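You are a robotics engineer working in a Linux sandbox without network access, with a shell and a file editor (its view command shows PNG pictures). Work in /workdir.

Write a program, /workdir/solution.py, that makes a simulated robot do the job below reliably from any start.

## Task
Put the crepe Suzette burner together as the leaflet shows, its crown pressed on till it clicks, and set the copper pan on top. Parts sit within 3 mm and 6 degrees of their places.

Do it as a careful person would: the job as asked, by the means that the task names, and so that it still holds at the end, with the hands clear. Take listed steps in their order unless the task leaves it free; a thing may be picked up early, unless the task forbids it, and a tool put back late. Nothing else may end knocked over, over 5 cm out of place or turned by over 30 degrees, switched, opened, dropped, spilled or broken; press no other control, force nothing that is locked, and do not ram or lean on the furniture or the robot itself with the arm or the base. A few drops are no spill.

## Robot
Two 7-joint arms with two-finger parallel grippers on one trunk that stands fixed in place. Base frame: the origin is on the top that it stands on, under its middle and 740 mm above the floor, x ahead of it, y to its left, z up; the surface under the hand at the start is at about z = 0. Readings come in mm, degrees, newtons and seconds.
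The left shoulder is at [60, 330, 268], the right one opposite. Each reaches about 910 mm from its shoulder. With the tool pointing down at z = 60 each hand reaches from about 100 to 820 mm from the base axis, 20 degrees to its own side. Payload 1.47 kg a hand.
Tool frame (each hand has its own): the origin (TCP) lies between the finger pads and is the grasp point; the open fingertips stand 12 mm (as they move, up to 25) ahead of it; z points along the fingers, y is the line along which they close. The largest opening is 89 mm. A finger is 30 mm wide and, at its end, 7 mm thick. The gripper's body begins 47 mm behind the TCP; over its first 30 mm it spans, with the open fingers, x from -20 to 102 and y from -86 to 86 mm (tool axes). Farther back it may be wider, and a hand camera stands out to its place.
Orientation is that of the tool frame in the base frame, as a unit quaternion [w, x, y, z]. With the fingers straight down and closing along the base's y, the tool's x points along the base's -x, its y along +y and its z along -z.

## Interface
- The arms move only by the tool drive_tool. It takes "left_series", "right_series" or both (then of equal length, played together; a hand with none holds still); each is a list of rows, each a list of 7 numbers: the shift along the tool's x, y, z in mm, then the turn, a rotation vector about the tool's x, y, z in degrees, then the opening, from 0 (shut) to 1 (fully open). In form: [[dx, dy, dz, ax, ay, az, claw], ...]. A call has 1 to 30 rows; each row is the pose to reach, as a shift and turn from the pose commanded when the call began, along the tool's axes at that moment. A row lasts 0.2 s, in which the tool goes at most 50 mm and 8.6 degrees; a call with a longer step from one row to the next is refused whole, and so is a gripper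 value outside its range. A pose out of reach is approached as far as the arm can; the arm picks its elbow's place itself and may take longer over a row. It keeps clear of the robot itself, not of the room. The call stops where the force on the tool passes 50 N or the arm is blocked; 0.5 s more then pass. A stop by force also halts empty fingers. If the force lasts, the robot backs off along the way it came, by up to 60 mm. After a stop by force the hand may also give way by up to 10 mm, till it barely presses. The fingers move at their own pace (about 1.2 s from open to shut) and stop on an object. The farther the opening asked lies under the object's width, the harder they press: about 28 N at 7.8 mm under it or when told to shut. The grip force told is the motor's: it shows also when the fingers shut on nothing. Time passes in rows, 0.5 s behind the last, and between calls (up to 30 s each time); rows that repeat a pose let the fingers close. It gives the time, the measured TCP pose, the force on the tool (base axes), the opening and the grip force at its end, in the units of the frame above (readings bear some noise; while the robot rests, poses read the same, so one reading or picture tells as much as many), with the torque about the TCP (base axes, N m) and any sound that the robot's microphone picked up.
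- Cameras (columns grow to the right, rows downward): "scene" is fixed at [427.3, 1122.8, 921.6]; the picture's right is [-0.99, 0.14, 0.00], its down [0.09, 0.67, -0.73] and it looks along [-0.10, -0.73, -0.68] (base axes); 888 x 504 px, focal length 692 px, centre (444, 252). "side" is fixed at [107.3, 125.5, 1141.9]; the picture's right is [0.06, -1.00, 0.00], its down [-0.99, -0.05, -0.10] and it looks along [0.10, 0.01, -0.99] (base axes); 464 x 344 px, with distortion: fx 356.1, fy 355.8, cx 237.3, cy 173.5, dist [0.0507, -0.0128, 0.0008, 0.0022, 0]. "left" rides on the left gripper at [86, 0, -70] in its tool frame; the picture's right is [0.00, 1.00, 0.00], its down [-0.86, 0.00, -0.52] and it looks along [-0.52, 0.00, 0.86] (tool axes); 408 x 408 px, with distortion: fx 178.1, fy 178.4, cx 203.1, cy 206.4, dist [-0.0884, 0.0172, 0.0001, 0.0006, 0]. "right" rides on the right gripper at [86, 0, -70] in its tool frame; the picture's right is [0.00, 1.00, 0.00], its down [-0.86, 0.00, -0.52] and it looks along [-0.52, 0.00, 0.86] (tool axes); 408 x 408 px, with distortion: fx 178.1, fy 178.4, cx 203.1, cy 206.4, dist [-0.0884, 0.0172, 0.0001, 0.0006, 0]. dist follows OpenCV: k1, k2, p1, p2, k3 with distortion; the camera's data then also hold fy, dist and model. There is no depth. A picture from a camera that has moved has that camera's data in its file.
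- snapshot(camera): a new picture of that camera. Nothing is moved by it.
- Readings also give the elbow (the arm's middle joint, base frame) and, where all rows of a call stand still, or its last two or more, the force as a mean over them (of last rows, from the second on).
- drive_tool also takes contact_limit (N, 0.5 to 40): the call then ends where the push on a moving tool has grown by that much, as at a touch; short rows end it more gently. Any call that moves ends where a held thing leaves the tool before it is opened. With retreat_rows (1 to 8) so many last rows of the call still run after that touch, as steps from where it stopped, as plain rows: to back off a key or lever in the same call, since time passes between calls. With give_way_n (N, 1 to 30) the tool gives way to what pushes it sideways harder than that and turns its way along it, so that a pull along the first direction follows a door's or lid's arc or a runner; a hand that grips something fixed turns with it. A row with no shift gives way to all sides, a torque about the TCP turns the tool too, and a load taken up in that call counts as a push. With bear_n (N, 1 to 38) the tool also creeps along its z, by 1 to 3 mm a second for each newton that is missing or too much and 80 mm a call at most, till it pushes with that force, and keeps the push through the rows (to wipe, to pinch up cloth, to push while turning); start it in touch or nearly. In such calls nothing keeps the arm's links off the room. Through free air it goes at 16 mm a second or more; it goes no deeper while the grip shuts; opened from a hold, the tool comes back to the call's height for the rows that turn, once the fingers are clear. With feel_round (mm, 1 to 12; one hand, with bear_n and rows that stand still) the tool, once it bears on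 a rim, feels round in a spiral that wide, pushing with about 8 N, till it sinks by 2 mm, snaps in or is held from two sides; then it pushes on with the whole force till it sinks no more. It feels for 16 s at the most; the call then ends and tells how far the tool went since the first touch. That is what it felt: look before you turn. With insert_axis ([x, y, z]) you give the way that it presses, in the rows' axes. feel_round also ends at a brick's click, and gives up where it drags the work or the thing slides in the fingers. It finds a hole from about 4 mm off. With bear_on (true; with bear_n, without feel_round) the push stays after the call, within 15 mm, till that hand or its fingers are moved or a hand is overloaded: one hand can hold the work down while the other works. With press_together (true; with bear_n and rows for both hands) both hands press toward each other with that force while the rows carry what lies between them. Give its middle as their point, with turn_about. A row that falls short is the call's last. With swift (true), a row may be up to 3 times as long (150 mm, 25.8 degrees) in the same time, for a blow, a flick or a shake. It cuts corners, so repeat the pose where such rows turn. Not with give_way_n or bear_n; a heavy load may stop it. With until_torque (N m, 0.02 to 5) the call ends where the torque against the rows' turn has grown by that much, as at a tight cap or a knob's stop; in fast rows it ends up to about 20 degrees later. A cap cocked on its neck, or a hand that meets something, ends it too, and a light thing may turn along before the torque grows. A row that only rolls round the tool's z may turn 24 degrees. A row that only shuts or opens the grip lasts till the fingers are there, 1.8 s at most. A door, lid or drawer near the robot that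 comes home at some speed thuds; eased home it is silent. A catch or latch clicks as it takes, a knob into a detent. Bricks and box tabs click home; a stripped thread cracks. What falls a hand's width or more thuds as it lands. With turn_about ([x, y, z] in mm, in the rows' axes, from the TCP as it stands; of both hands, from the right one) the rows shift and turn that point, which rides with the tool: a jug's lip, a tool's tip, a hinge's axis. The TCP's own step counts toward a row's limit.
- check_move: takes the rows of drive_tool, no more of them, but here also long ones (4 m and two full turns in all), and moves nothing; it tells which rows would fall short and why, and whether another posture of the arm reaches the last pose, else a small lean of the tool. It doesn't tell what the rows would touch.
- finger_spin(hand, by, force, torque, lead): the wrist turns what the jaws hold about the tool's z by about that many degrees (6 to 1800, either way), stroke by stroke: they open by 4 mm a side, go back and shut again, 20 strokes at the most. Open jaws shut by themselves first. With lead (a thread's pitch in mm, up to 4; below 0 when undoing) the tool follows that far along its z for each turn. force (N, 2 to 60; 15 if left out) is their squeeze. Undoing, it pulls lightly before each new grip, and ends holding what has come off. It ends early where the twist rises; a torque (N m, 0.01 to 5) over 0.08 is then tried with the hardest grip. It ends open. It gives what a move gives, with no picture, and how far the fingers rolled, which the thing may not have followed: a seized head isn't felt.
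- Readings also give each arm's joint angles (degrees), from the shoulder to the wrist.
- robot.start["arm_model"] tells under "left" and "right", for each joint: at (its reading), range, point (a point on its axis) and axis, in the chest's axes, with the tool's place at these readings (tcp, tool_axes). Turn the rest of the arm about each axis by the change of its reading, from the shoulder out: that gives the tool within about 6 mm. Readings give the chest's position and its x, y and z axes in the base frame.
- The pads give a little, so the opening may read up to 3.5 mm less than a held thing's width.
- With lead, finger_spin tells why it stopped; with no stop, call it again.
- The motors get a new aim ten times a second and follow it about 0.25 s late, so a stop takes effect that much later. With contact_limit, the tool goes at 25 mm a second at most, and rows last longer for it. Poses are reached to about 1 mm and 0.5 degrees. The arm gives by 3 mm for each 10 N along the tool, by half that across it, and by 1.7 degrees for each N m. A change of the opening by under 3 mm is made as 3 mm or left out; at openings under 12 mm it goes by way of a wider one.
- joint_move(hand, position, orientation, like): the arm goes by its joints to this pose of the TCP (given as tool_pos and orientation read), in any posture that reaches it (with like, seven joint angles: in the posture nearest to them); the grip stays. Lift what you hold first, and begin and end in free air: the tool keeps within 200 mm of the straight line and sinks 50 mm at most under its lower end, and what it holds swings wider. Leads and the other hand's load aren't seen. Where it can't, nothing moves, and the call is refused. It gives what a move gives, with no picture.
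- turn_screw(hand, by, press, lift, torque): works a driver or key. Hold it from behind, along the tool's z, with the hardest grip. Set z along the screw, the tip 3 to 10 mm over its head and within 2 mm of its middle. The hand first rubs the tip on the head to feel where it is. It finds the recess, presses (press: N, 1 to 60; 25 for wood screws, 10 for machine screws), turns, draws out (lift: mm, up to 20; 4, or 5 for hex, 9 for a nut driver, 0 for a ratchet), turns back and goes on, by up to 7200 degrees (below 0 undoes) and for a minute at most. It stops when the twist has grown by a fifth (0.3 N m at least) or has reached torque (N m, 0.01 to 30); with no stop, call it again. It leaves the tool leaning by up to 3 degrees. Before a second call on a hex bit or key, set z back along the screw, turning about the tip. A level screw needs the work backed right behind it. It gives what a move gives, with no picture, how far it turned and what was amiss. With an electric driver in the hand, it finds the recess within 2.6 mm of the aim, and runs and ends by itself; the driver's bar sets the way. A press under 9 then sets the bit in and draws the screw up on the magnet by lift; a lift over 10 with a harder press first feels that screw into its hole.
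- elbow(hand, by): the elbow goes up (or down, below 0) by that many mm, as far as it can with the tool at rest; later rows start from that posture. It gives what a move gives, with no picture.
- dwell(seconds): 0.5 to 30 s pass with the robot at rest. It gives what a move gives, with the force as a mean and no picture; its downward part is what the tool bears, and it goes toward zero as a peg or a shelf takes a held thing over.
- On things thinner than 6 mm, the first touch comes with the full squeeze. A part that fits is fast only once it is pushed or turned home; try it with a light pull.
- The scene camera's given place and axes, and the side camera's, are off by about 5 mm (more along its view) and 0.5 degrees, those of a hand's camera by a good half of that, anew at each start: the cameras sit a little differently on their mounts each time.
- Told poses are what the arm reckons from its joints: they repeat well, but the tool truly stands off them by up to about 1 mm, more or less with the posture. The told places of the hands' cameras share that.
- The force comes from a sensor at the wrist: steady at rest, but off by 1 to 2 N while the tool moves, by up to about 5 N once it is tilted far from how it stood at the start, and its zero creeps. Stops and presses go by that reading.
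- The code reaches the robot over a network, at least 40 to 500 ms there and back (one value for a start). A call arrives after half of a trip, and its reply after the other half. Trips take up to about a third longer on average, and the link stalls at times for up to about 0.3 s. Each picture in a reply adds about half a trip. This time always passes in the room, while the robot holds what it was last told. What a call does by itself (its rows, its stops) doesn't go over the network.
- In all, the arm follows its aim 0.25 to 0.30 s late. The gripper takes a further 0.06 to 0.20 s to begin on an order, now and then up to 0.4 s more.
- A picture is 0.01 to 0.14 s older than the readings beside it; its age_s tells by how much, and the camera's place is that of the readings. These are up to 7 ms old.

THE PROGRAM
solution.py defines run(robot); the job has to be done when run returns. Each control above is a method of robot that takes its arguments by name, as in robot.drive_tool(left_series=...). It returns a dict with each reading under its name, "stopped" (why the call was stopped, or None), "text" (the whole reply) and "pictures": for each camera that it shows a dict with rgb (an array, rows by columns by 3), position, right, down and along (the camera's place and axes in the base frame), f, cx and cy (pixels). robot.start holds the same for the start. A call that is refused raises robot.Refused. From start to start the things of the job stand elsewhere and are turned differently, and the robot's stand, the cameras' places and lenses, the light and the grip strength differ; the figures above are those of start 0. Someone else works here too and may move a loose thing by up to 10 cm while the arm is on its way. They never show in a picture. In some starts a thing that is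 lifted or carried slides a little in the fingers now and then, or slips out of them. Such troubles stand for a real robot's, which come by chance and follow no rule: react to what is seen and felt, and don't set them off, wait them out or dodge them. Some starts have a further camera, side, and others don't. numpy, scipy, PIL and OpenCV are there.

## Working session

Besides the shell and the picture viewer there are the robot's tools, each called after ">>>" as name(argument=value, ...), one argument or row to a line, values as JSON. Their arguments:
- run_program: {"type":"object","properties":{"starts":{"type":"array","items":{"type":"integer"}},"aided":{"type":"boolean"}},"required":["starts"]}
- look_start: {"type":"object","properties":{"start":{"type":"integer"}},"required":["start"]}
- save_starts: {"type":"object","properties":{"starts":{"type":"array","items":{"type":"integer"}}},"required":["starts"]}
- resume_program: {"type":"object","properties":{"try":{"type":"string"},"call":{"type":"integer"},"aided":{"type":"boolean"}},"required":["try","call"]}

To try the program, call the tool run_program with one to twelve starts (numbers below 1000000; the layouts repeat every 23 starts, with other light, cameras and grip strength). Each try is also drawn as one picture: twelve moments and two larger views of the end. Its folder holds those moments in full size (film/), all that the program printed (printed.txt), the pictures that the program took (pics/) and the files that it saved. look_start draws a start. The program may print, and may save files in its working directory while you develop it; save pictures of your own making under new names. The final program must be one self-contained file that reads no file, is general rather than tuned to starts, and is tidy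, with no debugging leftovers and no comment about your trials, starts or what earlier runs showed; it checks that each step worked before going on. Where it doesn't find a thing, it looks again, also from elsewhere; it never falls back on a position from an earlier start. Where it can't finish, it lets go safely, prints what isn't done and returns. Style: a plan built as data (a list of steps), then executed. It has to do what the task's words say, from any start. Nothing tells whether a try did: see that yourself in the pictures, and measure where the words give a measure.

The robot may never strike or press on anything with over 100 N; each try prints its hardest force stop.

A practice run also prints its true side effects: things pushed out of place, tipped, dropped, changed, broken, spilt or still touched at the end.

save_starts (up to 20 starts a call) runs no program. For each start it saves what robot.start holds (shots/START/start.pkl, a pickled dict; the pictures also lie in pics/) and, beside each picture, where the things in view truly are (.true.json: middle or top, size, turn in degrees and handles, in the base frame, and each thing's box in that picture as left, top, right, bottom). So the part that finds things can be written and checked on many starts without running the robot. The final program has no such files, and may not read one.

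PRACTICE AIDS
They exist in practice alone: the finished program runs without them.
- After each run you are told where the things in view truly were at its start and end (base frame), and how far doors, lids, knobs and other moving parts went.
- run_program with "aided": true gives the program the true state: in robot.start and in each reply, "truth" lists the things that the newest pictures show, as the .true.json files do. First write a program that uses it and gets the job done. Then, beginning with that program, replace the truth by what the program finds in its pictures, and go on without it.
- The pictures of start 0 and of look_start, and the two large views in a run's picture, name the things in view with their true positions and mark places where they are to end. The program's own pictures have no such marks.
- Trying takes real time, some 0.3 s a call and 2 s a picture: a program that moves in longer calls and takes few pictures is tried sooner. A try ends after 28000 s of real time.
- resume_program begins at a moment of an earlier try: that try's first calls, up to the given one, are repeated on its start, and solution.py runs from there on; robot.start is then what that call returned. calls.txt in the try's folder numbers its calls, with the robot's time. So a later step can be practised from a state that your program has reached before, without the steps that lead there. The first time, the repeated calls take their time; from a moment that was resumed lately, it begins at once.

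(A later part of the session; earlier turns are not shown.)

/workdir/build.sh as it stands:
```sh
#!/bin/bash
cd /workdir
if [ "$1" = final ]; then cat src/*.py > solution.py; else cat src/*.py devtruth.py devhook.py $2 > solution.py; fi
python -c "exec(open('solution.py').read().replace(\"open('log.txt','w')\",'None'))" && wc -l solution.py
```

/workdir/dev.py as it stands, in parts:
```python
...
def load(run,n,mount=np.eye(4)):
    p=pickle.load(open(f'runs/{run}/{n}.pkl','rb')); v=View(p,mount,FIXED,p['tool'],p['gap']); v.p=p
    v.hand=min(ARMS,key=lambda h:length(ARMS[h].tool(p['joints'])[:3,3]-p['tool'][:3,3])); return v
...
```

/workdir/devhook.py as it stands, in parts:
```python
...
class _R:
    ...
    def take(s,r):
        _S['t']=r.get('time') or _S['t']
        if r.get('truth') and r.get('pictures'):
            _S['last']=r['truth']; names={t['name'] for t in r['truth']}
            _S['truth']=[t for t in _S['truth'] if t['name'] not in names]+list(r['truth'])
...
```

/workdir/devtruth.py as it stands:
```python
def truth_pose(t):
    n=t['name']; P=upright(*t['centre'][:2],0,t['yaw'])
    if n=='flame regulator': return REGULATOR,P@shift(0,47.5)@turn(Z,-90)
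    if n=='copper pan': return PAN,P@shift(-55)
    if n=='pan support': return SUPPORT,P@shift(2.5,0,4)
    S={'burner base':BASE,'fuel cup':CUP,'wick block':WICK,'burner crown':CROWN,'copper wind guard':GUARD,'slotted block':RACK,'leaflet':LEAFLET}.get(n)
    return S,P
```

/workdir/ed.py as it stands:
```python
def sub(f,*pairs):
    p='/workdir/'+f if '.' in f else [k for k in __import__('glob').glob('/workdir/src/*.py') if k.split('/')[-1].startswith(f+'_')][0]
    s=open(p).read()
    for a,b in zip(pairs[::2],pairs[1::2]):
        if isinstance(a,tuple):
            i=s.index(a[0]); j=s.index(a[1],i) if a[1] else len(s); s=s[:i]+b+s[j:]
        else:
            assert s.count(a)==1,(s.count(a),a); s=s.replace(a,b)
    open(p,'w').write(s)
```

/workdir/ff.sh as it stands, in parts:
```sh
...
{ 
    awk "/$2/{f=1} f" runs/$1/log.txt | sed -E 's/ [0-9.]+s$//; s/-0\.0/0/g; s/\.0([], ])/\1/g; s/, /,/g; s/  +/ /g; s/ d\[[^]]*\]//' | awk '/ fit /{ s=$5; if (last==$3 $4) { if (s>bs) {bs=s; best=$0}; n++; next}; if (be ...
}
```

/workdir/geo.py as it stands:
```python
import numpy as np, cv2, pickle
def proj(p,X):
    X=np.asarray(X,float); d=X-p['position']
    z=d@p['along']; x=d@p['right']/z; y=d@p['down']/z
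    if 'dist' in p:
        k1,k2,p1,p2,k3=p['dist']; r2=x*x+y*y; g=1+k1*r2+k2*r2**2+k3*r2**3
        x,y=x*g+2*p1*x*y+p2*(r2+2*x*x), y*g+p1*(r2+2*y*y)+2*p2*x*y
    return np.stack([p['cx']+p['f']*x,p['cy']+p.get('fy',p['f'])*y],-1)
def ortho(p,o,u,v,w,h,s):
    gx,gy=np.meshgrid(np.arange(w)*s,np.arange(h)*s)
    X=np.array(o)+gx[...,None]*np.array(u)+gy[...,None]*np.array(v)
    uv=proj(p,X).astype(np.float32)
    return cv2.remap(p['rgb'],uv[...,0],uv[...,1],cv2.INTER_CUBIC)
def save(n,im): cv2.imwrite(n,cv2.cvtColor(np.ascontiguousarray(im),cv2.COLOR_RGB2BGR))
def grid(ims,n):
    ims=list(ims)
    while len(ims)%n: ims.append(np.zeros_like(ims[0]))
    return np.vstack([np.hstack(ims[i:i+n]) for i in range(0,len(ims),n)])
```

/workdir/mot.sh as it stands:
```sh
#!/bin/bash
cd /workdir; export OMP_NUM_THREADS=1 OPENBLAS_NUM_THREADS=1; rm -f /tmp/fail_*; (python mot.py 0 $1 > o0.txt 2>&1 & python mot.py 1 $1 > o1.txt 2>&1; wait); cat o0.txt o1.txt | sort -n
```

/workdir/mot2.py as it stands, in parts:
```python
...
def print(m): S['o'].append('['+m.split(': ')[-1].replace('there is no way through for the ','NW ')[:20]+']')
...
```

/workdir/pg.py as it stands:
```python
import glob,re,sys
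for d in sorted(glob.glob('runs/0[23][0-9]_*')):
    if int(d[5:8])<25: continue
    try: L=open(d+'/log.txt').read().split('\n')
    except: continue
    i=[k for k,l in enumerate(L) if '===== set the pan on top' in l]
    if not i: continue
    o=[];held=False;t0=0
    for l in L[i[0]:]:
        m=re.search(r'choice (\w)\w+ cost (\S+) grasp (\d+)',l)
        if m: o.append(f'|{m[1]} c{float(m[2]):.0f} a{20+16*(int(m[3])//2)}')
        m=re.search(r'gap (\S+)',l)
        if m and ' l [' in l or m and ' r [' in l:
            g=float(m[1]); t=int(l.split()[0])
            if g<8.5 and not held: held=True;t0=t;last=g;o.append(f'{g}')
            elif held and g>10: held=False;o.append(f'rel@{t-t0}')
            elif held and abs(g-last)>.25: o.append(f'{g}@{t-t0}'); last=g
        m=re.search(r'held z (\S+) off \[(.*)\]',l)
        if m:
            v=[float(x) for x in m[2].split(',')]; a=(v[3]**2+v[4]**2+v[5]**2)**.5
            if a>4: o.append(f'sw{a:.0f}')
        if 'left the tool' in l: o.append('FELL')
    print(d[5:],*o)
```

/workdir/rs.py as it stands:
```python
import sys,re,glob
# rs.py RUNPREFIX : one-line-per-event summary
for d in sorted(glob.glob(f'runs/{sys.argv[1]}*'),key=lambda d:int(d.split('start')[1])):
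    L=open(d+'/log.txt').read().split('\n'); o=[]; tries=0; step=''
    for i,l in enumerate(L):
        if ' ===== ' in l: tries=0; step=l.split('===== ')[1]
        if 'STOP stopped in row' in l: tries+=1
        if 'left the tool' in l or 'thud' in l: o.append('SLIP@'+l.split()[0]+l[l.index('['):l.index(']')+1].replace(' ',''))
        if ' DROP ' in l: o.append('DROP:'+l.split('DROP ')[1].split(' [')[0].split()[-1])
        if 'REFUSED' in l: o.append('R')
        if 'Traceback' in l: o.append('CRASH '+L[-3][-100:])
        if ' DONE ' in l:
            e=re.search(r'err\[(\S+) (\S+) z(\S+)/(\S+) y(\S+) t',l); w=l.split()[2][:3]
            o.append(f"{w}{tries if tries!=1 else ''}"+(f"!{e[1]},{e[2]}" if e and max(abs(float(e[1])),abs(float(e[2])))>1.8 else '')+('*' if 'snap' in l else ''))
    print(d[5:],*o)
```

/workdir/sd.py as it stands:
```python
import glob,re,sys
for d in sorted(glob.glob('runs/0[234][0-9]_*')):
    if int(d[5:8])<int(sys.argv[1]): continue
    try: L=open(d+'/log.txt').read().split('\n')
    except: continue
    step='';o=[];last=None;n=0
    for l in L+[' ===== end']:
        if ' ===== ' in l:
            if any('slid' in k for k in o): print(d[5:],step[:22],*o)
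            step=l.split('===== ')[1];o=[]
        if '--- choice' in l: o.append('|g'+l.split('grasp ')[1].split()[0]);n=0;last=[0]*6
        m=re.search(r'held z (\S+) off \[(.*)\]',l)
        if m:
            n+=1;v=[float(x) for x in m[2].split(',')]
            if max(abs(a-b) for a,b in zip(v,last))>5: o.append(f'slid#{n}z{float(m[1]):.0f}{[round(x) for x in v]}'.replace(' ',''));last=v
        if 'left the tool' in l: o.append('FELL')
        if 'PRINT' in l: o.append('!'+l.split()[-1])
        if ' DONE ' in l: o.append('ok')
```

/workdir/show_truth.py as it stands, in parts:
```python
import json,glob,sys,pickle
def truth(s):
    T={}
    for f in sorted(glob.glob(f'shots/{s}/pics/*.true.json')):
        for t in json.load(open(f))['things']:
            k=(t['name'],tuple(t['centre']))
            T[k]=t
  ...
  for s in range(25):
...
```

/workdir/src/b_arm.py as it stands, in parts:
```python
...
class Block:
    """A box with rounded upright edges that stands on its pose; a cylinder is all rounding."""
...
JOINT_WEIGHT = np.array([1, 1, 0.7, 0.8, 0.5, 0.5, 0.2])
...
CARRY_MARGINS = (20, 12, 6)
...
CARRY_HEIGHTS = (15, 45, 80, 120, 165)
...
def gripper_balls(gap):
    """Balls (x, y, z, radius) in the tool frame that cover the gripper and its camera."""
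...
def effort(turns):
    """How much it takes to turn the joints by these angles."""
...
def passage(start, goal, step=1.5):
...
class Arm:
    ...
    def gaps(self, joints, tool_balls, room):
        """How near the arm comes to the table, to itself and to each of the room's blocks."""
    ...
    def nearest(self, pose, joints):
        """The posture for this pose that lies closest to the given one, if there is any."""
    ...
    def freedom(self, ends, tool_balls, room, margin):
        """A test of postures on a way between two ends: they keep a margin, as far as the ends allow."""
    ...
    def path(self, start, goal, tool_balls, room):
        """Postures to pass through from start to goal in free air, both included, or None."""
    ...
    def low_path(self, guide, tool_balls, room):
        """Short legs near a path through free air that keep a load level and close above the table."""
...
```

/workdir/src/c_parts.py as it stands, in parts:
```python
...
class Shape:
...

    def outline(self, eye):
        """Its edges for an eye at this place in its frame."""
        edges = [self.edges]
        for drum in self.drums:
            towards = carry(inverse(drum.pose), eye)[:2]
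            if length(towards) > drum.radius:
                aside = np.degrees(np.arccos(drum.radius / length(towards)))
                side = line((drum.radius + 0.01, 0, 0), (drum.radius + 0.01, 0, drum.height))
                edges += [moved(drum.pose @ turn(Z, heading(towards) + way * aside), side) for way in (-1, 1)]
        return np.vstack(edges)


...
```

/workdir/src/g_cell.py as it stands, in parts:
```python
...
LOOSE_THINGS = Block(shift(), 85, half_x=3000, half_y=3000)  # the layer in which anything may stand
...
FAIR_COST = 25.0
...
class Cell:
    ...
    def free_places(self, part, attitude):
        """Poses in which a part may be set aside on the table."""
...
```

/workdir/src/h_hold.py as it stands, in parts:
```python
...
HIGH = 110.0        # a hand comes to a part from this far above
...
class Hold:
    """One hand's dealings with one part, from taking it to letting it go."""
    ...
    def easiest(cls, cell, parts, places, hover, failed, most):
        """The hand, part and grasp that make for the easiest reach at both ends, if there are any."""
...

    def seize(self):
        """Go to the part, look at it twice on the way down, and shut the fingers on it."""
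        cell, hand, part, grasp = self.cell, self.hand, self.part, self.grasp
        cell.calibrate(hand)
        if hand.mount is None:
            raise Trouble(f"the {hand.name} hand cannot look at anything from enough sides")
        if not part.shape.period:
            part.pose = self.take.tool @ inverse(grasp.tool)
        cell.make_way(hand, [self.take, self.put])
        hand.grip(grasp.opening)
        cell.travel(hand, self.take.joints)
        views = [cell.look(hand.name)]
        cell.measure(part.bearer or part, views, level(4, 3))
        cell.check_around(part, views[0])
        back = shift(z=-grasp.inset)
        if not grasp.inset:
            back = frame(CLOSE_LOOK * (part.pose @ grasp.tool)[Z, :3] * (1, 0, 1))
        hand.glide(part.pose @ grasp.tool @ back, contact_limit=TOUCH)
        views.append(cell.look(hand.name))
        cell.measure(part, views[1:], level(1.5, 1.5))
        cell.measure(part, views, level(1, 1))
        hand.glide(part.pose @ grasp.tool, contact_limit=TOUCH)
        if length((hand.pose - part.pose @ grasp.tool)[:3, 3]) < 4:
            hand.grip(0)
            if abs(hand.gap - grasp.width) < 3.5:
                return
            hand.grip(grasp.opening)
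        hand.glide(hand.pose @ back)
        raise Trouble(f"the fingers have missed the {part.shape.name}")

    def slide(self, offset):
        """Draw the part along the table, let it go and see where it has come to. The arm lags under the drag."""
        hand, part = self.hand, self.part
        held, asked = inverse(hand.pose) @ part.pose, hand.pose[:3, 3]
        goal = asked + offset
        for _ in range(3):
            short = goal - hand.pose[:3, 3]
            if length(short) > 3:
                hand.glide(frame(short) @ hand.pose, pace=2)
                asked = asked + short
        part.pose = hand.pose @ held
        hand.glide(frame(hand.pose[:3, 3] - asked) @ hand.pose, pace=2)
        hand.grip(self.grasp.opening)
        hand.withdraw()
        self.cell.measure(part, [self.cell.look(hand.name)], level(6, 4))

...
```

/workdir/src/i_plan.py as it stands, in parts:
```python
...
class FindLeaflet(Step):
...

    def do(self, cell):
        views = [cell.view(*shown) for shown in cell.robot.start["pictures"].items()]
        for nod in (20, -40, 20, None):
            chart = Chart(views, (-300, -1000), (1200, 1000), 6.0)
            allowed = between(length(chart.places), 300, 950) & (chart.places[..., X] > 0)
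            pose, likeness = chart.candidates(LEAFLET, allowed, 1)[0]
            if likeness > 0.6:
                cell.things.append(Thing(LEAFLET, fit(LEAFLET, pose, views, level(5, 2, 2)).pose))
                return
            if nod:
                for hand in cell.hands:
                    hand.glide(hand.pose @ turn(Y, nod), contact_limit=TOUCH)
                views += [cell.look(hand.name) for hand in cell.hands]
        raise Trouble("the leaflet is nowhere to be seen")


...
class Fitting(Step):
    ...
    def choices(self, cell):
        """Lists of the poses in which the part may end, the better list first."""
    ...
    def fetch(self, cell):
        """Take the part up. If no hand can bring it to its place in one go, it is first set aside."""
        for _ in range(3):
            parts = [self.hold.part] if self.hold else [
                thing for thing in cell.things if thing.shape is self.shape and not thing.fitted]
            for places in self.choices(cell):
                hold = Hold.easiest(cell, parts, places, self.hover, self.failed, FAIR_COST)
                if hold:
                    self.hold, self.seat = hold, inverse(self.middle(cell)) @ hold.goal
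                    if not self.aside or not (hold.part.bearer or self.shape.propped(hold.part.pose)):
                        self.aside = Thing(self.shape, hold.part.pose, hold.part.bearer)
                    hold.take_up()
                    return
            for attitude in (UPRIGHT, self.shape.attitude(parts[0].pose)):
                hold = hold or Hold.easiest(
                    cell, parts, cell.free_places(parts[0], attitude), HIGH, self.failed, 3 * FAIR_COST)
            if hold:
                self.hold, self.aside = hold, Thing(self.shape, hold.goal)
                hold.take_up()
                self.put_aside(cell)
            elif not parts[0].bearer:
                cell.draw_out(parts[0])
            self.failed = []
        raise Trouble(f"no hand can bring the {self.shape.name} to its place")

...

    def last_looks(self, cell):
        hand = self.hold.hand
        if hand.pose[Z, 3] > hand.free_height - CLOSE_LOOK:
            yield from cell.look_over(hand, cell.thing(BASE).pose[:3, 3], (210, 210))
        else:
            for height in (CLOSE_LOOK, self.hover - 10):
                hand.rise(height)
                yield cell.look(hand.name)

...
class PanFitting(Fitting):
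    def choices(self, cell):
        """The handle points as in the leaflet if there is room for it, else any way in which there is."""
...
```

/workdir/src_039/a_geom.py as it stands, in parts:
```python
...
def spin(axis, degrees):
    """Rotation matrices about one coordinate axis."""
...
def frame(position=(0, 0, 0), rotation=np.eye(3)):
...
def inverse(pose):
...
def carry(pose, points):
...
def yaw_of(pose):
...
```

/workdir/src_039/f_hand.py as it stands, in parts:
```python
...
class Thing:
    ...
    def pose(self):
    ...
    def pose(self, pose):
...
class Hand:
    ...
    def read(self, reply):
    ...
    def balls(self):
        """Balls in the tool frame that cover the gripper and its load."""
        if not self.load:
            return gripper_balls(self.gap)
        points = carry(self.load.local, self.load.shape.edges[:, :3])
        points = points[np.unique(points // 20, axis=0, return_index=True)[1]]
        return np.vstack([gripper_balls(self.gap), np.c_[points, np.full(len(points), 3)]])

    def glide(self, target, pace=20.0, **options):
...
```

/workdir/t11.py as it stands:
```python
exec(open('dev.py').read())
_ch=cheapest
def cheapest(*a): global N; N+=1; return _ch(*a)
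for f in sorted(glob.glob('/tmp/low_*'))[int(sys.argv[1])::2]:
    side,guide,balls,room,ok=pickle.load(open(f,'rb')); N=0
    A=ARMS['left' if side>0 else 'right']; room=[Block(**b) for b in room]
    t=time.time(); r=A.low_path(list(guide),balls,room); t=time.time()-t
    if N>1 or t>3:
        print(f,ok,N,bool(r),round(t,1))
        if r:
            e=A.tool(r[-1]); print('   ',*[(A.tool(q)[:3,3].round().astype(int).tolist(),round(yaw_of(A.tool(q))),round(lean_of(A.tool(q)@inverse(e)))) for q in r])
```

```bash
cd /workdir; python - <<'E'
from ed import sub
sub('b','CARRY_MARGINS = (20, 12, 6)\n','CARRY_MARGINS = (20, 20, 12)  # the margin in each search for a way with a load\n',
'''        at_ends = self.gaps(ends, tool_balls, room)

        def free(joints):
            needed = (at_ends - 3 + 0.7 * effort(joints[:, None] - ends)[..., None]).min(1)
''','''        at_ends = self.gaps(ends, tool_balls, room)
        widening = np.array([0.7, 0.7] + [0.7 if block.least < 0 else 0.1 for block in room])

        def free(joints):
            needed = (at_ends - 3 + widening * effort(joints[:, None] - ends)[..., None]).min(1)
''',
('''        guide = np.vstack([passage(a, b, 7)''',None),'''        guide = np.vstack([passage(a, b, 7)[:-1] for a, b in zip(guide, guide[1:])] + guide[-1:])
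        ends, end, chance = guide[[0, -1]], self.tool(guide[-1]), np.random.default_rng(0)
        on_table = end[Z, 3] - (carry(end, tool_balls[:, :3])[:, Z] - tool_balls[:, 3]).min()
        seeds = np.vstack([guide, passage(*ends, 10)])
        stops = np.vstack([ends, guide[1:-1][self.tool(guide[1:-1])[:, Z, :3] @ end[Z, :3] > 0.98]])
        for margin in CARRY_MARGINS:
            fresh, free = [], self.freedom(ends, tool_balls, room, margin)
            for posture in chance.choice(seeds, 300):
                tool = self.tool(posture)
                place = chance.normal(tool[:2, 3], chance.uniform(20, 100))
                axes = spin(Z, chance.normal(yaw_of(tool @ inverse(end)), 10)) @ end[:3, :3]
                fresh += [self.nearest(frame([*place, on_table + height], axes), posture) for height in CARRY_HEIGHTS]
            stops = np.vstack([stops, *[posture for posture in fresh if posture is not None]])
            seeds = stops = stops[free(stops)]
            places = self.tool(stops)[:, :3, 3]
            efforts, risks = cdist(*[stops * JOINT_WEIGHT] * 2), np.maximum(places[:, Z] - on_table, 0) / 30
            short = (cdist(places, places) < 140) & (efforts < 35)
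            way = cheapest(stops, short * (efforts + 5) * (1 + np.add.outer(risks, risks)), free)
            if way:
                return way
        return None
''')
sub('a','from scipy.spatial.transform','from scipy.spatial.distance import cdist\nfrom scipy.spatial.transform')
E
export OMP_NUM_THREADS=1 OPENBLAS_NUM_THREADS=1; python t11.py 0 & python t11.py 1; wait
```

```text
/tmp/low_19_0_1.pkl False 1 True 3.5
    ([575, 434, 66], 17, 0) ([549, 401, 56], 12, 0) ([524, 391, 86], 8, 0) ([477, 267, 121], 12, 0) ([386, 188, 56], 29, 0) ([325, 106, 56], -26, 0) ([205, 112, 121], -54, 0) ([178, 118, 142], -48, 0)
/tmp/low_12_1_50.pkl True 1 True 3.1
    ([414, 153, 113], 7, 0) ([414, 32, 103], 95, 0) ([332, 77, 168], 106, 0) ([236, 120, 253], -163, 0) ([247, 135, 196], -169, 0)
/tmp/low_19_1_1.pkl False 1 True 3.2
    ([571, 429, 66], 18, 0) ([542, 436, 56], 13, 0) ([521, 387, 86], 9, 0) ([476, 264, 121], 13, 0) ([402, 167, 56], 18, 0) ([369, 136, 56], 12, 0) ([287, 165, 86], -23, 0) ([177, 115, 142], -47, 0)
/tmp/low_3_1_27.pkl True 3 False 4.5
```

```bash
cd /workdir; cat > t12.py <<'E'
exec(open('dev.py').read())
from scipy.sparse.csgraph import connected_components
_ch=cheapest
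def cheapest(nodes,costs,free):
    T=A.tool(nodes); y=np.array([yaw_of(t) for t in T])
    r=_ch(nodes,costs,free); n,lab=connected_components(costs>0)
    print(' after',len(nodes),lab[0]==lab[1],[(int((lab==lab[k]).sum()), np.histogram(y[lab==lab[k]],12,(-180,180))[0].tolist()) for k in (0,1)])
    for k in (0,1): print('   ',nodes[lab==lab[k]].min(0).round(),nodes[lab==lab[k]].max(0).round())
    return r
side,guide,balls,room,ok=pickle.load(open(f'/tmp/low_3_1_27.pkl','rb'))
A=ARMS['left' if side>0 else 'right']; room=[Block(**b) for b in room]
r=A.low_path(list(guide),balls,room)
E
python t12.py
```

```text
 after 389 False [(156, [0, 17, 105, 34, 0, 0, 0, 0, 0, 0, 0, 0]), (227, [25, 0, 0, 0, 0, 0, 29, 67, 35, 33, 20, 18])]
    [  57.  -18.  -47.   86. -121.  -13.  -44.] [109.  45.   2. 150. -25.  63.  54.]
    [-27. -49. -89.  65. -32.  52.  38.] [111.  43.  18. 166.  63. 114. 156.]
 after 1040 False [(532, [0, 119, 323, 89, 1, 0, 0, 0, 0, 0, 0, 0]), (499, [49, 6, 0, 0, 0, 0, 58, 144, 83, 67, 55, 37])]
    [  16.  -30.  -87.   53. -163.  -35.  -77.] [138.  61.  52. 159.   0.  70.  72.]
    [-40. -54. -89.  53. -41.  36.  33.] [111.  53.  29. 170.  63. 118. 169.]
 after 1879 False [(1015, [5, 271, 566, 167, 6, 0, 0, 0, 0, 0, 0, 0]), (846, [96, 10, 0, 0, 0, 0, 108, 224, 121, 105, 101, 81])]
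    [  16.  -55.  -95.   43. -171.  -38. -100.] [145.  63.  52. 177.   8.  83. 147.]
    [-41. -78. -98.  35. -66.  34.  25.] [111.  67.  29. 177.  64. 120. 169.]
```

```bash
cd /workdir; python - <<'E'
from ed import sub
sub('f','''        if not self.load:
            return gripper_balls(self.gap)
        points = carry(self.load.local, self.load.shape.edges[:, :3])
        points = points[np.unique(points // 20, axis=0, return_index=True)[1]]
        return np.vstack([gripper_balls(self.gap), np.c_[points, np.full(len(points), 3)]])
''','''        loads = [self.load.shape.balls(self.load.local)] if self.load else []
        return np.vstack([gripper_balls(self.gap), *loads])
''')
sub('c','''    def outline(self, eye):''','''    def balls(self, pose):
        """Small balls that are strewn over its edges when it has this pose."""
        points = carry(pose, self.edges[:, :3])
        points = points[np.unique(points // 20, axis=0, return_index=True)[1]]
        return np.c_[points, np.full(len(points), 3)]

    def outline(self, eye):''')
sub('h','''    def seize(self):''','''    def keeps_level(self):
        """Whether there is a way to carry the part without tipping it."""
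        arm, room = self.hand.arm, self.cell.room(self.hand, self.part)
        balls = np.vstack([gripper_balls(self.grasp.width), self.part.shape.balls(inverse(self.grasp.tool))])
        guide = arm.path(self.take.joints, self.put.joints, balls, room + [LOOSE_THINGS])
        return bool(guide and arm.low_path(guide, balls, room))

    def seize(self):''')
sub('i','''    def do(self, cell):
        try:
            if not self.hold or''','''    def plan_hold(self, cell, parts, places, hover, most):
        return Hold.easiest(cell, parts, places, hover, self.failed, most)

    def do(self, cell):
        try:
            if not self.hold or''',
'''        for _ in range(3):
            parts = [self.hold.part]''','''        for tries in (1, 2, 3):
            parts = [self.hold.part]''',
'''            for places in self.choices(cell):
                hold = Hold.easiest(cell, parts, places, self.hover, self.failed, FAIR_COST)
''','''            for places in self.choices(cell)[:tries]:
                hold = self.plan_hold(cell, parts, places, self.hover, FAIR_COST)
''',
'''                hold = hold or Hold.easiest(
                    cell, parts, cell.free_places(parts[0], attitude), HIGH, self.failed, 3 * FAIR_COST)
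''','''                hold = hold or self.plan_hold(cell, parts, cell.free_places(parts[0], attitude), HIGH, 3 * FAIR_COST)
''',
'''    def last_looks(self, cell):
        """From above''','''    def plan_hold(self, cell, parts, places, hover, most):
        """The pan would work loose if it were tipped."""
        spurned = list(self.failed)
        for _ in range(4):
            hold = Hold.easiest(cell, parts, places, hover, spurned, most)
            if hold is None or hold.keeps_level():
                return hold
            spurned.append(hold)
        return None

    def last_looks(self, cell):
        """From above''')
E
sed -i 's/^    r=_low(\*a); .*/    r=_low(*a); S["o"][-1]+="" if r else "^"; return r/' mot.py
export OMP_NUM_THREADS=1 OPENBLAS_NUM_THREADS=1; (time ./mot.sh 1) 2>&1 | cut -c1-220
```

```text
0 cL6 bL4 cL3 rL2 gL3 sL7 sL4 sL6 pR7 | way4273 high0.34 lean2 x135 n91 none0 t0/26
1 cL6 bL9 cL6 rL2 gL1 sL6 sR7 sR4 pR4 | way4968 high0.36 lean8 x-32 n120 none0 t2/38
2 cL8 bL3 cL1 bL4 slide[-15.   4.] rL9 gL1 sL3 sL4 sL3 pL10 | way3479 high0.50 lean2 x34 n71 none0 t0/26
3 cR2 bL5 cL4 rR7 gR1 sL4 sL6 sL4^ pR15 | way3641 high0.42 lean6 x121 n82 none0 t2/36
4 cL5 bL3 cL3 bL8 slide[44.  0.] rL8 gL1 sR4 sL6 sL3 pR5 | way4095 high0.37 lean3 x169 n89 none0 t1/31
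5 cL3 bL3 cL1 rL6 gR5 sR3 sR6 sR4 pR5 | way4067 high0.34 lean2 x27 n80 none0 t0/31
6 cR4 bR2 cR6 rR3 gL1 sR3 sL20 sL23 sR3 pL5 | way4260 high0.33 lean7 x18 n94 none0 t1/40
7 cL4 bL2 cL2 rL8 gL1 sL3 sL3 sL3 pL2 | way4362 high0.40 lean3 x114 n80 none0 t0/24
8 cL7 bL3 cL2 rL3 gL1 sL3 sR3 sR5 pR4 | way4519 high0.37 lean1 x-6 n91 none0 t2/31
9 cR6 bR3 cL9 bR4 slide[-9.  2.] rR1 gR4 sR3 sR4 sR4 pR5 | way5212 high0.30 lean4 x29 n95 none0 t0/32
10 cR2 bL5 cL3 rL1 gL1 sL3 sL4 sR5 pR4 | way3873 high0.36 lean4 x181 n76 none0 t0/26
11 cR3 bL6 cL1 rR5 gR1 sL3 sL3 sL4 pL9 | way3474 high0.52 lean3 x119 n76 none0 t0/27
12 cR3 bL5 cL3 rL9 gR1 sL6 sL5 sL4 pR12 | way4542 high0.39 lean3 x179 n94 none0 t0/30
13 cL5 bL2 cL7 rL1 gL0 sR6 sL9 sL7 pR6 | way5093 high0.38 lean5 x-41 n107 none0 t3/36
14 cL5 bL3 cL1 rL3 gL1 sL6 sL6 sL10 pL12 | way4410 high0.39 lean4 x104 n78 none0 t0/26
15 cR5 bR3 cR3 rR1 gR4 sR6 sR6 sL6 pR9 | way4234 high0.47 lean6 x-15 n84 none0 t0/28
16 cL3 bL8 cL1 rL4 gL1 sL3 sL3 sL4 pR5 | way3687 high0.40 lean1 x185 n78 none0 t0/25
17 cR6 bL6 cL4 rR4 gL1 sL3 sL5 sL3 pL15 | way3724 high0.38 lean2 x140 n78 none0 t0/26
18 cL3 bL2 cL3 rL5 gR1 sL3 sR4 sL10 pR6 | way3800 high0.35 lean2 x71 n84 none0 t0/26
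19 cL8 bL4 cL4 rL5 gL1 sL4 sL5 sL5 pR14 | way3855 high0.37 lean4 x114 n85 none0 t0/27
20 cL9 bL4 cL1 rL3 gL1 sL3 sL4 sL3 pR13 | way3314 high0.53 lean3 x135 n75 none0 t0/27
21 cL6 bL3 cL1 rL4 gL1 sL5 sL5 sL6 pR14 | way4427 high0.48 lean3 x151 n84 none0 t1/29
22 cL5 bL3 cL2 rR3 gL1 sL4 sL3 sL4 pR6 | way4337 high0.39 lean4 x165 n84 none0 t0/27

real	5m40.247s
user	11m0.677s
sys	0m5.308s
```

```bash
cd /workdir; python - <<'E'
from ed import sub
sub('b','CARRY_MARGINS = (20, 20, 12)  #','CARRY_MARGINS = (20, 14)  #')
E
sed -i 's/20+16\*(int(m\[3\])\/\/2)/22.5*(1+int(m[3])\/\/2)/' pg.py; sed -i 's/if int(d\[5:8\])<25/if int(d[5:8])<int(sys.argv[1])/; s/0\[23\]\[0-9\]_/0[2-9][0-9]_/' pg.py; sed -i 's/0\[234\]\[0-9\]_/0[2-9][0-9]_/' sd.py; ./build.sh dev
```

```text
2416 solution.py
```

>>> run_program(
  starts=[72,95,90,83,81,88,86,89],
  aided=true,
)

```text
start 72: the program ran to its end; ended at 746 s after 390 calls; force stops 0; side effects: none; picture: runs/040_start72/film.png
truly, at the start (base frame, mm): burner base middle [254.0, 267.0, 36.0], turned -163.0 degrees; fuel cup middle [459.0, 190.0, 18.0], turned 117.0 degrees; wick block middle [302.0, 613.0, 27.0], turned 63.0 degrees; flame regulator middle [480.0, 327.0, 8.0], turned 150.0 degrees; copper wind guard middle [315.0, 61.0, 42.0], turned -1.0 degrees; pan support middle [291.0, 442.0, 29.0], turned -102.0 degrees; pan support middle [335.0, 433.0, 29.0], turned -102.0 degrees; pan support middle [379.0, 423.0, 29.0], turned -102.0 degrees; copper pan middle [499.0, -277.0, 22.0], turned -87.0 degrees; burner crown middle [143.0, 485.0, 7.0], turned 177.0 degrees; leaflet middle [661.0, 150.0, 133.0], turned -90.0 degrees
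truly, at the end (base frame, mm): burner base middle [254.0, 267.0, 36.0], turned -163.0 degrees; fuel cup middle [254.0, 267.0, 42.0], turned 164.0 degrees; wick block middle [254.0, 268.0, 55.0], turned 23.0 degrees; flame regulator middle [240.0, 314.0, 72.0], turned -163.0 degrees; copper wind guard middle [253.0, 267.0, 58.0], turned -164.0 degrees; pan support middle [199.0, 282.0, 95.0], turned 165.0 degrees; pan support middle [292.0, 309.0, 95.0], turned 49.0 degrees; pan support middle [269.0, 214.0, 95.0], turned -74.0 degrees; copper pan middle [200.0, 250.0, 134.0], turned -162.0 degrees; burner crown middle [254.0, 267.0, 57.0], turned 149.0 degrees; slotted block middle [318.0, 448.0, 8.0], turned -87.0 degrees; can of fruit middle [707.0, -370.0, 58.0], turned -96.0 degrees
set the fuel cup in the base's ring: the wind guard is not where it was
lay the regulator on the crown: the flame regulator is not where it was
set pan support 2 in its notch: the pan support is not where it was
set the pan on top: the copper pan is not where it was
The burner is put together and the pan is on top.

start 95: the program ran to its end; ended at 1076 s after 481 calls; force stops 0; side effects: none; picture: runs/040_start95/film.png
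truly, at the start (base frame, mm): burner base middle [253.0, 267.0, 36.0], turned -163.0 degrees; fuel cup middle [459.0, 191.0, 18.0], turned 117.0 degrees; wick block middle [302.0, 613.0, 27.0], turned 63.0 degrees; flame regulator middle [480.0, 327.0, 8.0], turned 150.0 degrees; copper wind guard middle [315.0, 61.0, 42.0], turned -1.0 degrees; pan support middle [290.0, 443.0, 29.0], turned -102.0 degrees; pan support middle [334.0, 433.0, 29.0], turned -102.0 degrees; pan support middle [378.0, 424.0, 29.0], turned -102.0 degrees; copper pan middle [499.0, -277.0, 22.0], turned -87.0 degrees; burner crown middle [143.0, 485.0, 7.0], turned 177.0 degrees; leaflet middle [661.0, 150.0, 133.0], turned -90.0 degrees; slotted block middle [334.0, 431.0, 8.0], turned -102.0 degrees
truly, at the end (base frame, mm): burner base middle [253.0, 267.0, 36.0], turned -163.0 degrees; flame regulator middle [240.0, 314.0, 72.0], turned -163.0 degrees; copper wind guard middle [254.0, 267.0, 58.0], turned -163.0 degrees; pan support middle [200.0, 280.0, 95.0], turned 167.0 degrees; pan support middle [292.0, 308.0, 95.0], turned 47.0 degrees; pan support middle [272.0, 214.0, 95.0], turned -73.0 degrees; copper pan middle [201.0, 251.0, 134.0], turned -163.0 degrees; burner crown middle [254.0, 267.0, 57.0], turned 150.0 degrees; slotted block middle [332.0, 427.0, 8.0], turned -103.0 degrees
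set pan support 3 in its notch: the pan support is not where it was
The burner is put together and the pan is on top.

start 90: the program ran to its end; ended at 563 s after 296 calls; force stops 0; side effects: none; picture: runs/040_start90/film.png
truly, at the start (base frame, mm): burner base middle [235.0, 56.0, 36.0], turned 172.0 degrees; fuel cup middle [157.0, 539.0, 18.0], turned 51.0 degrees; wick block middle [397.0, 394.0, 27.0], turned -90.0 degrees; flame regulator middle [262.0, 263.0, 8.0], turned 115.0 degrees; copper wind guard middle [166.0, -143.0, 42.0], turned -89.0 degrees; pan support middle [233.0, 421.0, 29.0], turned -103.0 degrees; pan support middle [277.0, 411.0, 29.0], turned -103.0 degrees; pan support middle [321.0, 401.0, 29.0], turned -103.0 degrees; copper pan middle [401.0, -320.0, 22.0], turned -11.0 degrees; burner crown middle [329.0, 522.0, 7.0], turned 97.0 degrees; leaflet middle [510.0, 85.0, 133.0], turned -91.0 degrees; slotted block middle [276.0, 409.0, 8.0], turned -103.0 degrees
truly, at the end (base frame, mm): burner base middle [235.0, 56.0, 36.0], turned 172.0 degrees; fuel cup middle [235.0, 56.0, 42.0], turned 14.0 degrees; wick block middle [235.0, 55.0, 55.0], turned 173.0 degrees; flame regulator middle [242.0, 102.0, 72.0], turned 171.0 degrees; copper wind guard middle [235.0, 55.0, 58.0], turned 172.0 degrees; pan support middle [287.0, 75.0, 95.0], turned 22.0 degrees; pan support middle [192.0, 91.0, 95.0], turned 141.0 degrees; pan support middle [228.0, 0.0, 95.0], turned -99.0 degrees; copper pan middle [181.0, 64.0, 134.0], turned 171.0 degrees; burner crown middle [235.0, 56.0, 57.0], turned 15.0 degrees; slotted block middle [276.0, 409.0, 8.0], turned -103.0 degrees
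The burner is put together and the pan is on top.

start 83: the program ran to its end; ended at 493 s after 284 calls; force stops 0; side effects: none; picture: runs/040_start83/film.png
truly, at the start (base frame, mm): burner base middle [166.0, 57.0, 36.0], turned 95.0 degrees; fuel cup middle [184.0, 534.0, 18.0], turned -131.0 degrees; wick block middle [441.0, 298.0, 27.0], turned 12.0 degrees; flame regulator middle [286.0, 284.0, 8.0], turned 113.0 degrees; copper wind guard middle [184.0, -175.0, 42.0], turned -146.0 degrees; pan support middle [238.0, 415.0, 29.0], turned -79.0 degrees; pan support middle [282.0, 423.0, 29.0], turned -79.0 degrees; pan support middle [326.0, 432.0, 29.0], turned -79.0 degrees; copper pan middle [415.0, -330.0, 22.0], turned -89.0 degrees; burner crown middle [411.0, 179.0, 7.0], turned 117.0 degrees; slotted block middle [282.0, 421.0, 8.0], turned -79.0 degrees; leaflet middle [621.0, 115.0, 133.0], turned -88.0 degrees; bag of sugar middle [657.0, 620.0, 69.0], turned -100.0 degrees
truly, at the end (base frame, mm): burner base middle [166.0, 57.0, 36.0], turned 95.0 degrees; wick block middle [166.0, 56.0, 55.0], turned 1.0 degrees; flame regulator middle [213.0, 60.0, 72.0], turned 94.0 degrees; copper wind guard middle [166.0, 56.0, 58.0], turned 95.0 degrees; pan support middle [199.0, 10.0, 95.0], turned -55.0 degrees; pan support middle [190.0, 106.0, 95.0], turned 64.0 degrees; pan support middle [110.0, 51.0, 95.0], turned -175.0 degrees; copper pan middle [161.0, 111.0, 134.0], turned 95.0 degrees; burner crown middle [166.0, 56.0, 57.0], turned 92.0 degrees; slotted block middle [282.0, 421.0, 8.0], turned -79.0 degrees
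The burner is put together and the pan is on top.

start 81: the program ran to its end; ended at 551 s after 319 calls; force stops 0; side effects: none; picture: runs/040_start81/film.png
truly, at the start (base frame, mm): burner base middle [240.0, 191.0, 36.0], turned 100.0 degrees; fuel cup middle [381.0, 251.0, 18.0], turned -173.0 degrees; wick block middle [208.0, 554.0, 27.0], turned -78.0 degrees; flame regulator middle [236.0, 412.0, 8.0], turned -19.0 degrees; copper wind guard middle [422.0, 93.0, 42.0], turned -82.0 degrees; pan support middle [412.0, 528.0, 29.0], turned -123.0 degrees; pan support middle [450.0, 504.0, 29.0], turned -123.0 degrees; pan support middle [488.0, 480.0, 29.0], turned -123.0 degrees; copper pan middle [333.0, -249.0, 22.0], turned 16.0 degrees; burner crown middle [364.0, 717.0, 7.0], turned 114.0 degrees; leaflet middle [656.0, 246.0, 133.0], turned -93.0 degrees
truly, at the end (base frame, mm): burner base middle [240.0, 191.0, 36.0], turned 100.0 degrees; fuel cup middle [241.0, 191.0, 42.0], turned -165.0 degrees; wick block middle [242.0, 191.0, 55.0], turned -177.0 degrees; flame regulator middle [289.0, 199.0, 72.0], turned 100.0 degrees; copper wind guard middle [241.0, 191.0, 58.0], turned 100.0 degrees; pan support middle [261.0, 243.0, 95.0], turned 70.0 degrees; pan support middle [186.0, 182.0, 95.0], turned -170.0 degrees; pan support middle [277.0, 148.0, 95.0], turned -50.0 degrees; copper pan middle [232.0, 245.0, 134.0], turned 100.0 degrees; burner crown middle [241.0, 191.0, 57.0], turned 34.0 degrees; slotted block middle [449.0, 502.0, 8.0], turned -123.0 degrees
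put the wick block in the cup: the wick block is not where it was
The burner is put together and the pan is on top.

start 88: the program ran to its end; ended at 689 s after 339 calls; force stops 0; side effects: none; picture: runs/040_start88/film.png
truly, at the start (base frame, mm): burner base middle [177.0, 119.0, 36.0], turned -168.0 degrees; fuel cup middle [574.0, 434.0, 18.0], turned 92.0 degrees; wick block middle [252.0, 329.0, 27.0], turned -27.0 degrees; flame regulator middle [367.0, -23.0, 8.0], turned -14.0 degrees; copper wind guard middle [187.0, -96.0, 42.0], turned 66.0 degrees; pan support middle [344.0, 292.0, 29.0], turned -53.0 degrees; pan support middle [380.0, 319.0, 29.0], turned -53.0 degrees; pan support middle [416.0, 346.0, 29.0], turned -53.0 degrees; copper pan middle [313.0, -364.0, 22.0], turned -163.0 degrees; burner crown middle [114.0, 509.0, 7.0], turned -100.0 degrees; leaflet middle [621.0, 18.0, 133.0], turned -92.0 degrees; slotted block middle [381.0, 317.0, 8.0], turned -53.0 degrees; bag of sugar middle [657.0, 620.0, 69.0], turned -100.0 degrees
truly, at the end (base frame, mm): burner base middle [177.0, 119.0, 36.0], turned -168.0 degrees; fuel cup middle [178.0, 120.0, 42.0], turned 6.0 degrees; wick block middle [177.0, 121.0, 55.0], turned -59.0 degrees; flame regulator middle [167.0, 167.0, 72.0], turned -167.0 degrees; copper wind guard middle [178.0, 118.0, 58.0], turned -168.0 degrees; pan support middle [190.0, 62.0, 95.0], turned -78.0 degrees; pan support middle [219.0, 155.0, 95.0], turned 43.0 degrees; copper pan middle [125.0, 106.0, 134.0], turned -166.0 degrees; burner crown middle [178.0, 120.0, 57.0], turned 166.0 degrees; can of fruit middle [657.0, -420.0, 58.0], turned -96.0 degrees; leaflet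 middle [621.0, 18.0, 133.0], turned -92.0 degrees; slotted block middle [381.0, 317.0, 8.0], turned -53.0 degrees
set the fuel cup in the base's ring: the fuel cup is not where it was
set the pan on top: the copper pan is not where it was
The burner is put together and the pan is on top.

start 86: the program ran to its end; ended at 576 s after 325 calls; force stops 0; side effects: none; picture: runs/040_start86/film.png
truly, at the start (base frame, mm): burner base middle [375.0, 144.0, 36.0], turned -11.0 degrees; fuel cup middle [196.0, 268.0, 18.0], turned 87.0 degrees; wick block middle [143.0, 559.0, 27.0], turned 11.0 degrees; flame regulator middle [392.0, 302.0, 8.0], turned 98.0 degrees; copper wind guard middle [186.0, 56.0, 42.0], turned -100.0 degrees; pan support middle [369.0, 506.0, 29.0], turned -121.0 degrees; pan support middle [407.0, 483.0, 29.0], turned -121.0 degrees; pan support middle [445.0, 459.0, 29.0], turned -121.0 degrees; copper pan middle [403.0, -290.0, 22.0], turned -79.0 degrees; burner crown middle [224.0, 457.0, 7.0], turned 32.0 degrees; leaflet middle [658.0, 163.0, 133.0], turned -90.0 degrees
truly, at the end (base frame, mm): burner base middle [375.0, 144.0, 36.0], turned -11.0 degrees; fuel cup middle [376.0, 144.0, 42.0], turned 92.0 degrees; wick block middle [376.0, 144.0, 55.0], turned -16.0 degrees; flame regulator middle [367.0, 98.0, 72.0], turned -11.0 degrees; copper wind guard middle [376.0, 144.0, 58.0], turned -11.0 degrees; pan support middle [323.0, 126.0, 95.0], turned -161.0 degrees; pan support middle [387.0, 199.0, 95.0], turned 79.0 degrees; pan support middle [419.0, 107.0, 95.0], turned -41.0 degrees; copper pan middle [429.0, 134.0, 134.0], turned -11.0 degrees; burner crown middle [376.0, 144.0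, 57.0], turned -36.0 degrees; slotted block middle [406.0, 481.0, 8.0], turned -121.0 degrees
set the crown over the stem: the fingers have missed the burner crown
set the crown over the stem: the burner crown is not where it was
The burner is put together and the pan is on top.

start 89: the program ran to its end; ended at 691 s after 364 calls; force stops 0; side effects: none; picture: runs/040_start89/film.png
truly, at the start (base frame, mm): burner base middle [299.0, 108.0, 36.0], turned -167.0 degrees; fuel cup middle [182.0, 363.0, 18.0], turned 1.0 degrees; wick block middle [136.0, 210.0, 27.0], turned -16.0 degrees; flame regulator middle [442.0, -90.0, 8.0], turned -49.0 degrees; copper wind guard middle [187.0, -94.0, 42.0], turned -60.0 degrees; pan support middle [391.0, 266.0, 29.0], turned -64.0 degrees; pan support middle [432.0, 285.0, 29.0], turned -64.0 degrees; pan support middle [472.0, 305.0, 29.0], turned -64.0 degrees; copper pan middle [346.0, -337.0, 22.0], turned 164.0 degrees; burner crown middle [458.0, 399.0, 7.0], turned -3.0 degrees; slotted block middle [432.0, 284.0, 8.0], turned -64.0 degrees; leaflet middle [667.0, 56.0, 133.0], turned -90.0 degrees
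truly, at the end (base frame, mm): burner base middle [299.0, 107.0, 36.0], turned -167.0 degrees; fuel cup middle [300.0, 107.0, 42.0], turned -29.0 degrees; wick block middle [301.0, 108.0, 55.0], turned -18.0 degrees; flame regulator middle [290.0, 153.0, 72.0], turned -167.0 degrees; copper wind guard middle [300.0, 107.0, 58.0], turned -167.0 degrees; pan support middle [314.0, 53.0, 95.0], turned -77.0 degrees; pan support middle [246.0, 123.0, 95.0], turned 163.0 degrees; pan support middle [341.0, 145.0, 95.0], turned 44.0 degrees; copper pan middle [246.0, 94.0, 134.0], turned -166.0 degrees; burner crown middle [300.0, 107.0, 57.0], turned -94.0 degrees
set pan support 2 in its notch: the pan support has slid in the fingers
set pan support 2 in its notch: the pan support has slid in the fingers
set pan support 2 in its notch: the pan support has slid in the fingers
set pan support 2 in its notch: the pan support has slid in the fingers
The burner is put together and the pan is on top.
```

```bash
cd /workdir; python rs.py 040; python pg.py 40; python sd.py 40 | cut -c1-250; awk '/set pan support 2/{f=1} f' runs/040_start89/log.txt | grep -v plain | head -36 | sed -E 's/ [0-9.]+s$//; s/-0\.0/0/g; s/\.0([], ])/\1/g; s/, /,/g; s/  +/ /g' | cut -c1-140
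```

```text
040_start72 cup blo!-2.2,-0.5 cro* SLIP@290[365.3,246.8,113.7] reg0 gua sup SLIP@472[286.1,421.8,83.4] sup4 sup SLIP@634[340.6,424.0,201.0] pan
040_start81 cup blo cro* reg gua sup sup!-0.5,2.0 sup pan
040_start83 cup blo cro* reg gua sup sup!-0.1,1.9 sup pan
040_start86 cup blo cro* reg gua sup sup0 sup pan
040_start88 SLIP@113[471.6,247.4,121.4] SLIP@114[471.8,247.6,121.5] cup2 blo cro* reg2 gua sup sup!-2.1,0.4 sup SLIP@596[342.0,-91.9,158.3] SLIP@597[341.9,-92.0,158.0] pan2
040_start89 cup blo cro* reg gua sup sup6 sup pan
040_start90 cup blo!-2.2,0.8 cro* reg!-1.9,0.6 gua sup sup!-2.2,0.4 sup pan
040_start95 cup blo cro* reg0 gua sup2 sup SLIP@451[328.6,407.0,96.0] sup4 pan
040_start72 |l c13 a270.0 5.7 8.0@2 sw10 7.2@10 6.1@11 5.7@12 6.8@20 rel@21 7.2 6.5@1 4.2@9 0.0@10 FELL |l c12 a67.5 rel@63 5.3 9.9@2 sw12 5.7@5 rel@25
040_start81 |r c13 a247.5 5.7 5.1@24 rel@26
040_start83 |l c12 a247.5 5.8 rel@25
040_start86 |r c13 a315.0 5.2 5.7@2 5.2@24 rel@26
040_start88 |r c14 a112.5 5.5 6.8@3 sw7 7.6@7 0.0@17 FELL FELL |l c8 a45.0 rel@42 5.2 5.5@3 5.2@21 rel@25
040_start89 |r c10 a67.5 5.0 5.8@6 5.0@9 5.8@13 5.0@21 rel@25 5.0 rel@5
040_start90 |r c16 a112.5 5.5 rel@30
040_start95 |l c13 a270.0 5.2 5.6@2 rel@29 5.6 5.2@1 rel@3 5.2 rel@3
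040_start72 set the fuel cup in th |g0 !was |g0 slid#3z98[-1,0,7,0,0,0] ok
040_start72 set the pan on top |g23 slid#2z9[-2,0,4,8,5,-1] FELL !was |g4 slid#2z21[-1,0,3,-12,0,1] slid#3z176[-2,2,4,0,2,1] ok
040_start88 set the pan on top |g8 slid#2z11[2,1,6,-7,1,-1] FELL !was FELL |g2 ok
040_start89 set pan support 2 in i |g0 slid#2z5[4,0,24,0,-7,0] !fingers |g7 slid#1z-0[0,0,9,0,13,-1] slid#2z12[-6,0,20,0,3,0] !fingers |g2 slid#1z-14[6,0,19,0,1,1] !fingers |g10 slid#1z-2[3,0,3,-2,-10,-1] slid#2z5[6,1,24,-3,-12,0] !fingers |g1 ok
040_start95 set the wind guard ove |g50 slid#3z105[1,0,6,0,0,-1] ok
365 ===== set pan support 2 in its notch
365 --- choice left cost 3.62 grasp 0 tilt 0.0
367 drive l [319.2,28.7,214.9] F [0,1,0] gap 22.7 
369 joint l [443.8,265.8,162.6] F [0,0,0] gap 22.7 q [9,-10,0,139,0,51,125] dq 0.45 
369 fit block v[79] s0.82 e538 d[0,0,0,0.1,0,0.1] err[0.6 0.1 z0/0 y0.2 t0.1/0]
369 fit base v[79] s0.64 e874 d[-0.6,0.5,-0.4,0,0,-0.4] err[2.3 0.2 z-0.4/0 y0 t0.0/0]
374 drive l [442.1,263.9,97.6] F [0,0,0] gap 22.7 
374 fit support v[80] s0.76 e89 d[0.6,-0.3,-0.3,0,0,0.4] err[0.9 -0.1 z3.3/4 y0.3 t0.1/0]
374 fit support v[79,80] s0.77 e187 d[-0.1,0.1,-0.2,0,0,-0.2] err[1 0 z3.2/4 y0.2 t0.2/0]
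377 drive l [442.4,264,51.6] F [0,0,0] gap 22.7 
379 drive l [442.4,264,51.6] F [0,0,0] gap 7.6 
379 fit support v[81] s0.73 e43 d[0,-0.1,0,0.1,0,0.3] err[1 -0.1 z3.3/4 y0.5 t0.2/0]
379 fit support v[81] s0.76 e43 d[-0.3,-0.3,0.5,-0.1,0.5,0.2] err[0.7 0.1 z3.9/4 y0.3 t0.5/0]
379 fit support v[81] s0.79 e43 d[0.9,0.2,-0.2,0.4,-0.7,0.3] err[1.6 -0.8 z3.2/4 y0.5 t1.0/0]
379 fit support v[81] s0.79 e44 d[0.9,-0.1,8.9,0.2,-0.7,0] err[1.3 -0.9 z3.2/4 y0.2 t0.8/0]
379 fit support v[81] s0.69 e39 d[-9.5,0.1,12.8,0.4,14.9,0.3] err[-3 8.6 z-1.9/4 y0.6 t14.8/0]
379 fit support v[81] s0.78 e44 d[0.4,0,0.1,0.5,-0.2,-0.2] err[1.2 -0.4 z3.4/4 y-0.1 t0.7/0]
379 held z 3.32 off [-0.2,-0.1,-0.1,-0.1,-0.1,-0.1]
381 drive l [442.3,263.7,80.6] F [0,0,1] gap 7.6 
381 fit support v[82] s0.44 e56 d[0,0.1,0,0,0,-0.2] err[-1 3.9 z32.0/-8 y0.2 t0.2/38]
381 fit support v[82] s0.53 e54 d[0.5,-0.1,-13.7,0,-0.7,-0.2] err[-0.8 3.4 z18.3/-8 y0.3 t0.9/38]
381 fit support v[82] s0.66 e65 d[4.8,-0.3,-17.3,-0.3,-13.5,0.1] err[0.9 -0.6 z14.7/-8 y0.5 t13.6/38]
381 fit support v[82] s0.70 e63 d[4.8,0,-8.3,0.1,-13.5,0] err[1.2 -0.4 z14.6/-8 y0.4 t13.6/38]
381 fit support v[82] s0.72 e67 d[1.9,-0.7,-8.6,-0.6,-7,-0.2] err[-0.7 1.9 z5.4/-8 y0.2 t7.1/38]
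381 fit support v[82] s0.52 e67 d[-5.9,1.3,-1.8,1.6,-1.9,-0.2] err[-2.5 9.7 z30.1/-8 y0.2 t2.7/38]
381 held z 5.35 off [4,-0.4,24.3,0.5,-7.1,0.2]
383 drive l [442.1,263.7,80.6] F [-1,0,2] gap 7.6 STOP stopped in row 2 (left hand): the force on the tool changed 
385 drive l [442.4,263.7,80.5] F [0,0,0] gap 20.2 
385 PRINT set pan support 2 in its notch: the pan support has slid in the fingers
385 --- choice left cost 7.62 grasp 7 tilt 0.0
387 drive l [442.2,263.9,162.5] F [0,0,0] gap 20.2 
388 drive l [442.2,263.9,162.3] F [0,0,0] gap 20.2 
393 joint l [424.7,302.6,162.4] F [0,0,0] gap 20.2 q [8,-15,-3,144,-1,51,-59] dq 3.2 
393 fit block v[83] s0.81 e560 d[0.4,-0.3,0.3,0,0.1,0.1] err[0.5 0.6 z0.3/0 y0.3 t0.1/0]
393 fit base v[83] s0.74 e505 d[0.1,0.9,0.2,-0.1,-0.1,0.1] err[1.8 -0.3 z0.2/0 y0.6 t0.1/0]
397 drive l [422.8,302.9,97.9] F [0,0,0] gap 20.2 
```

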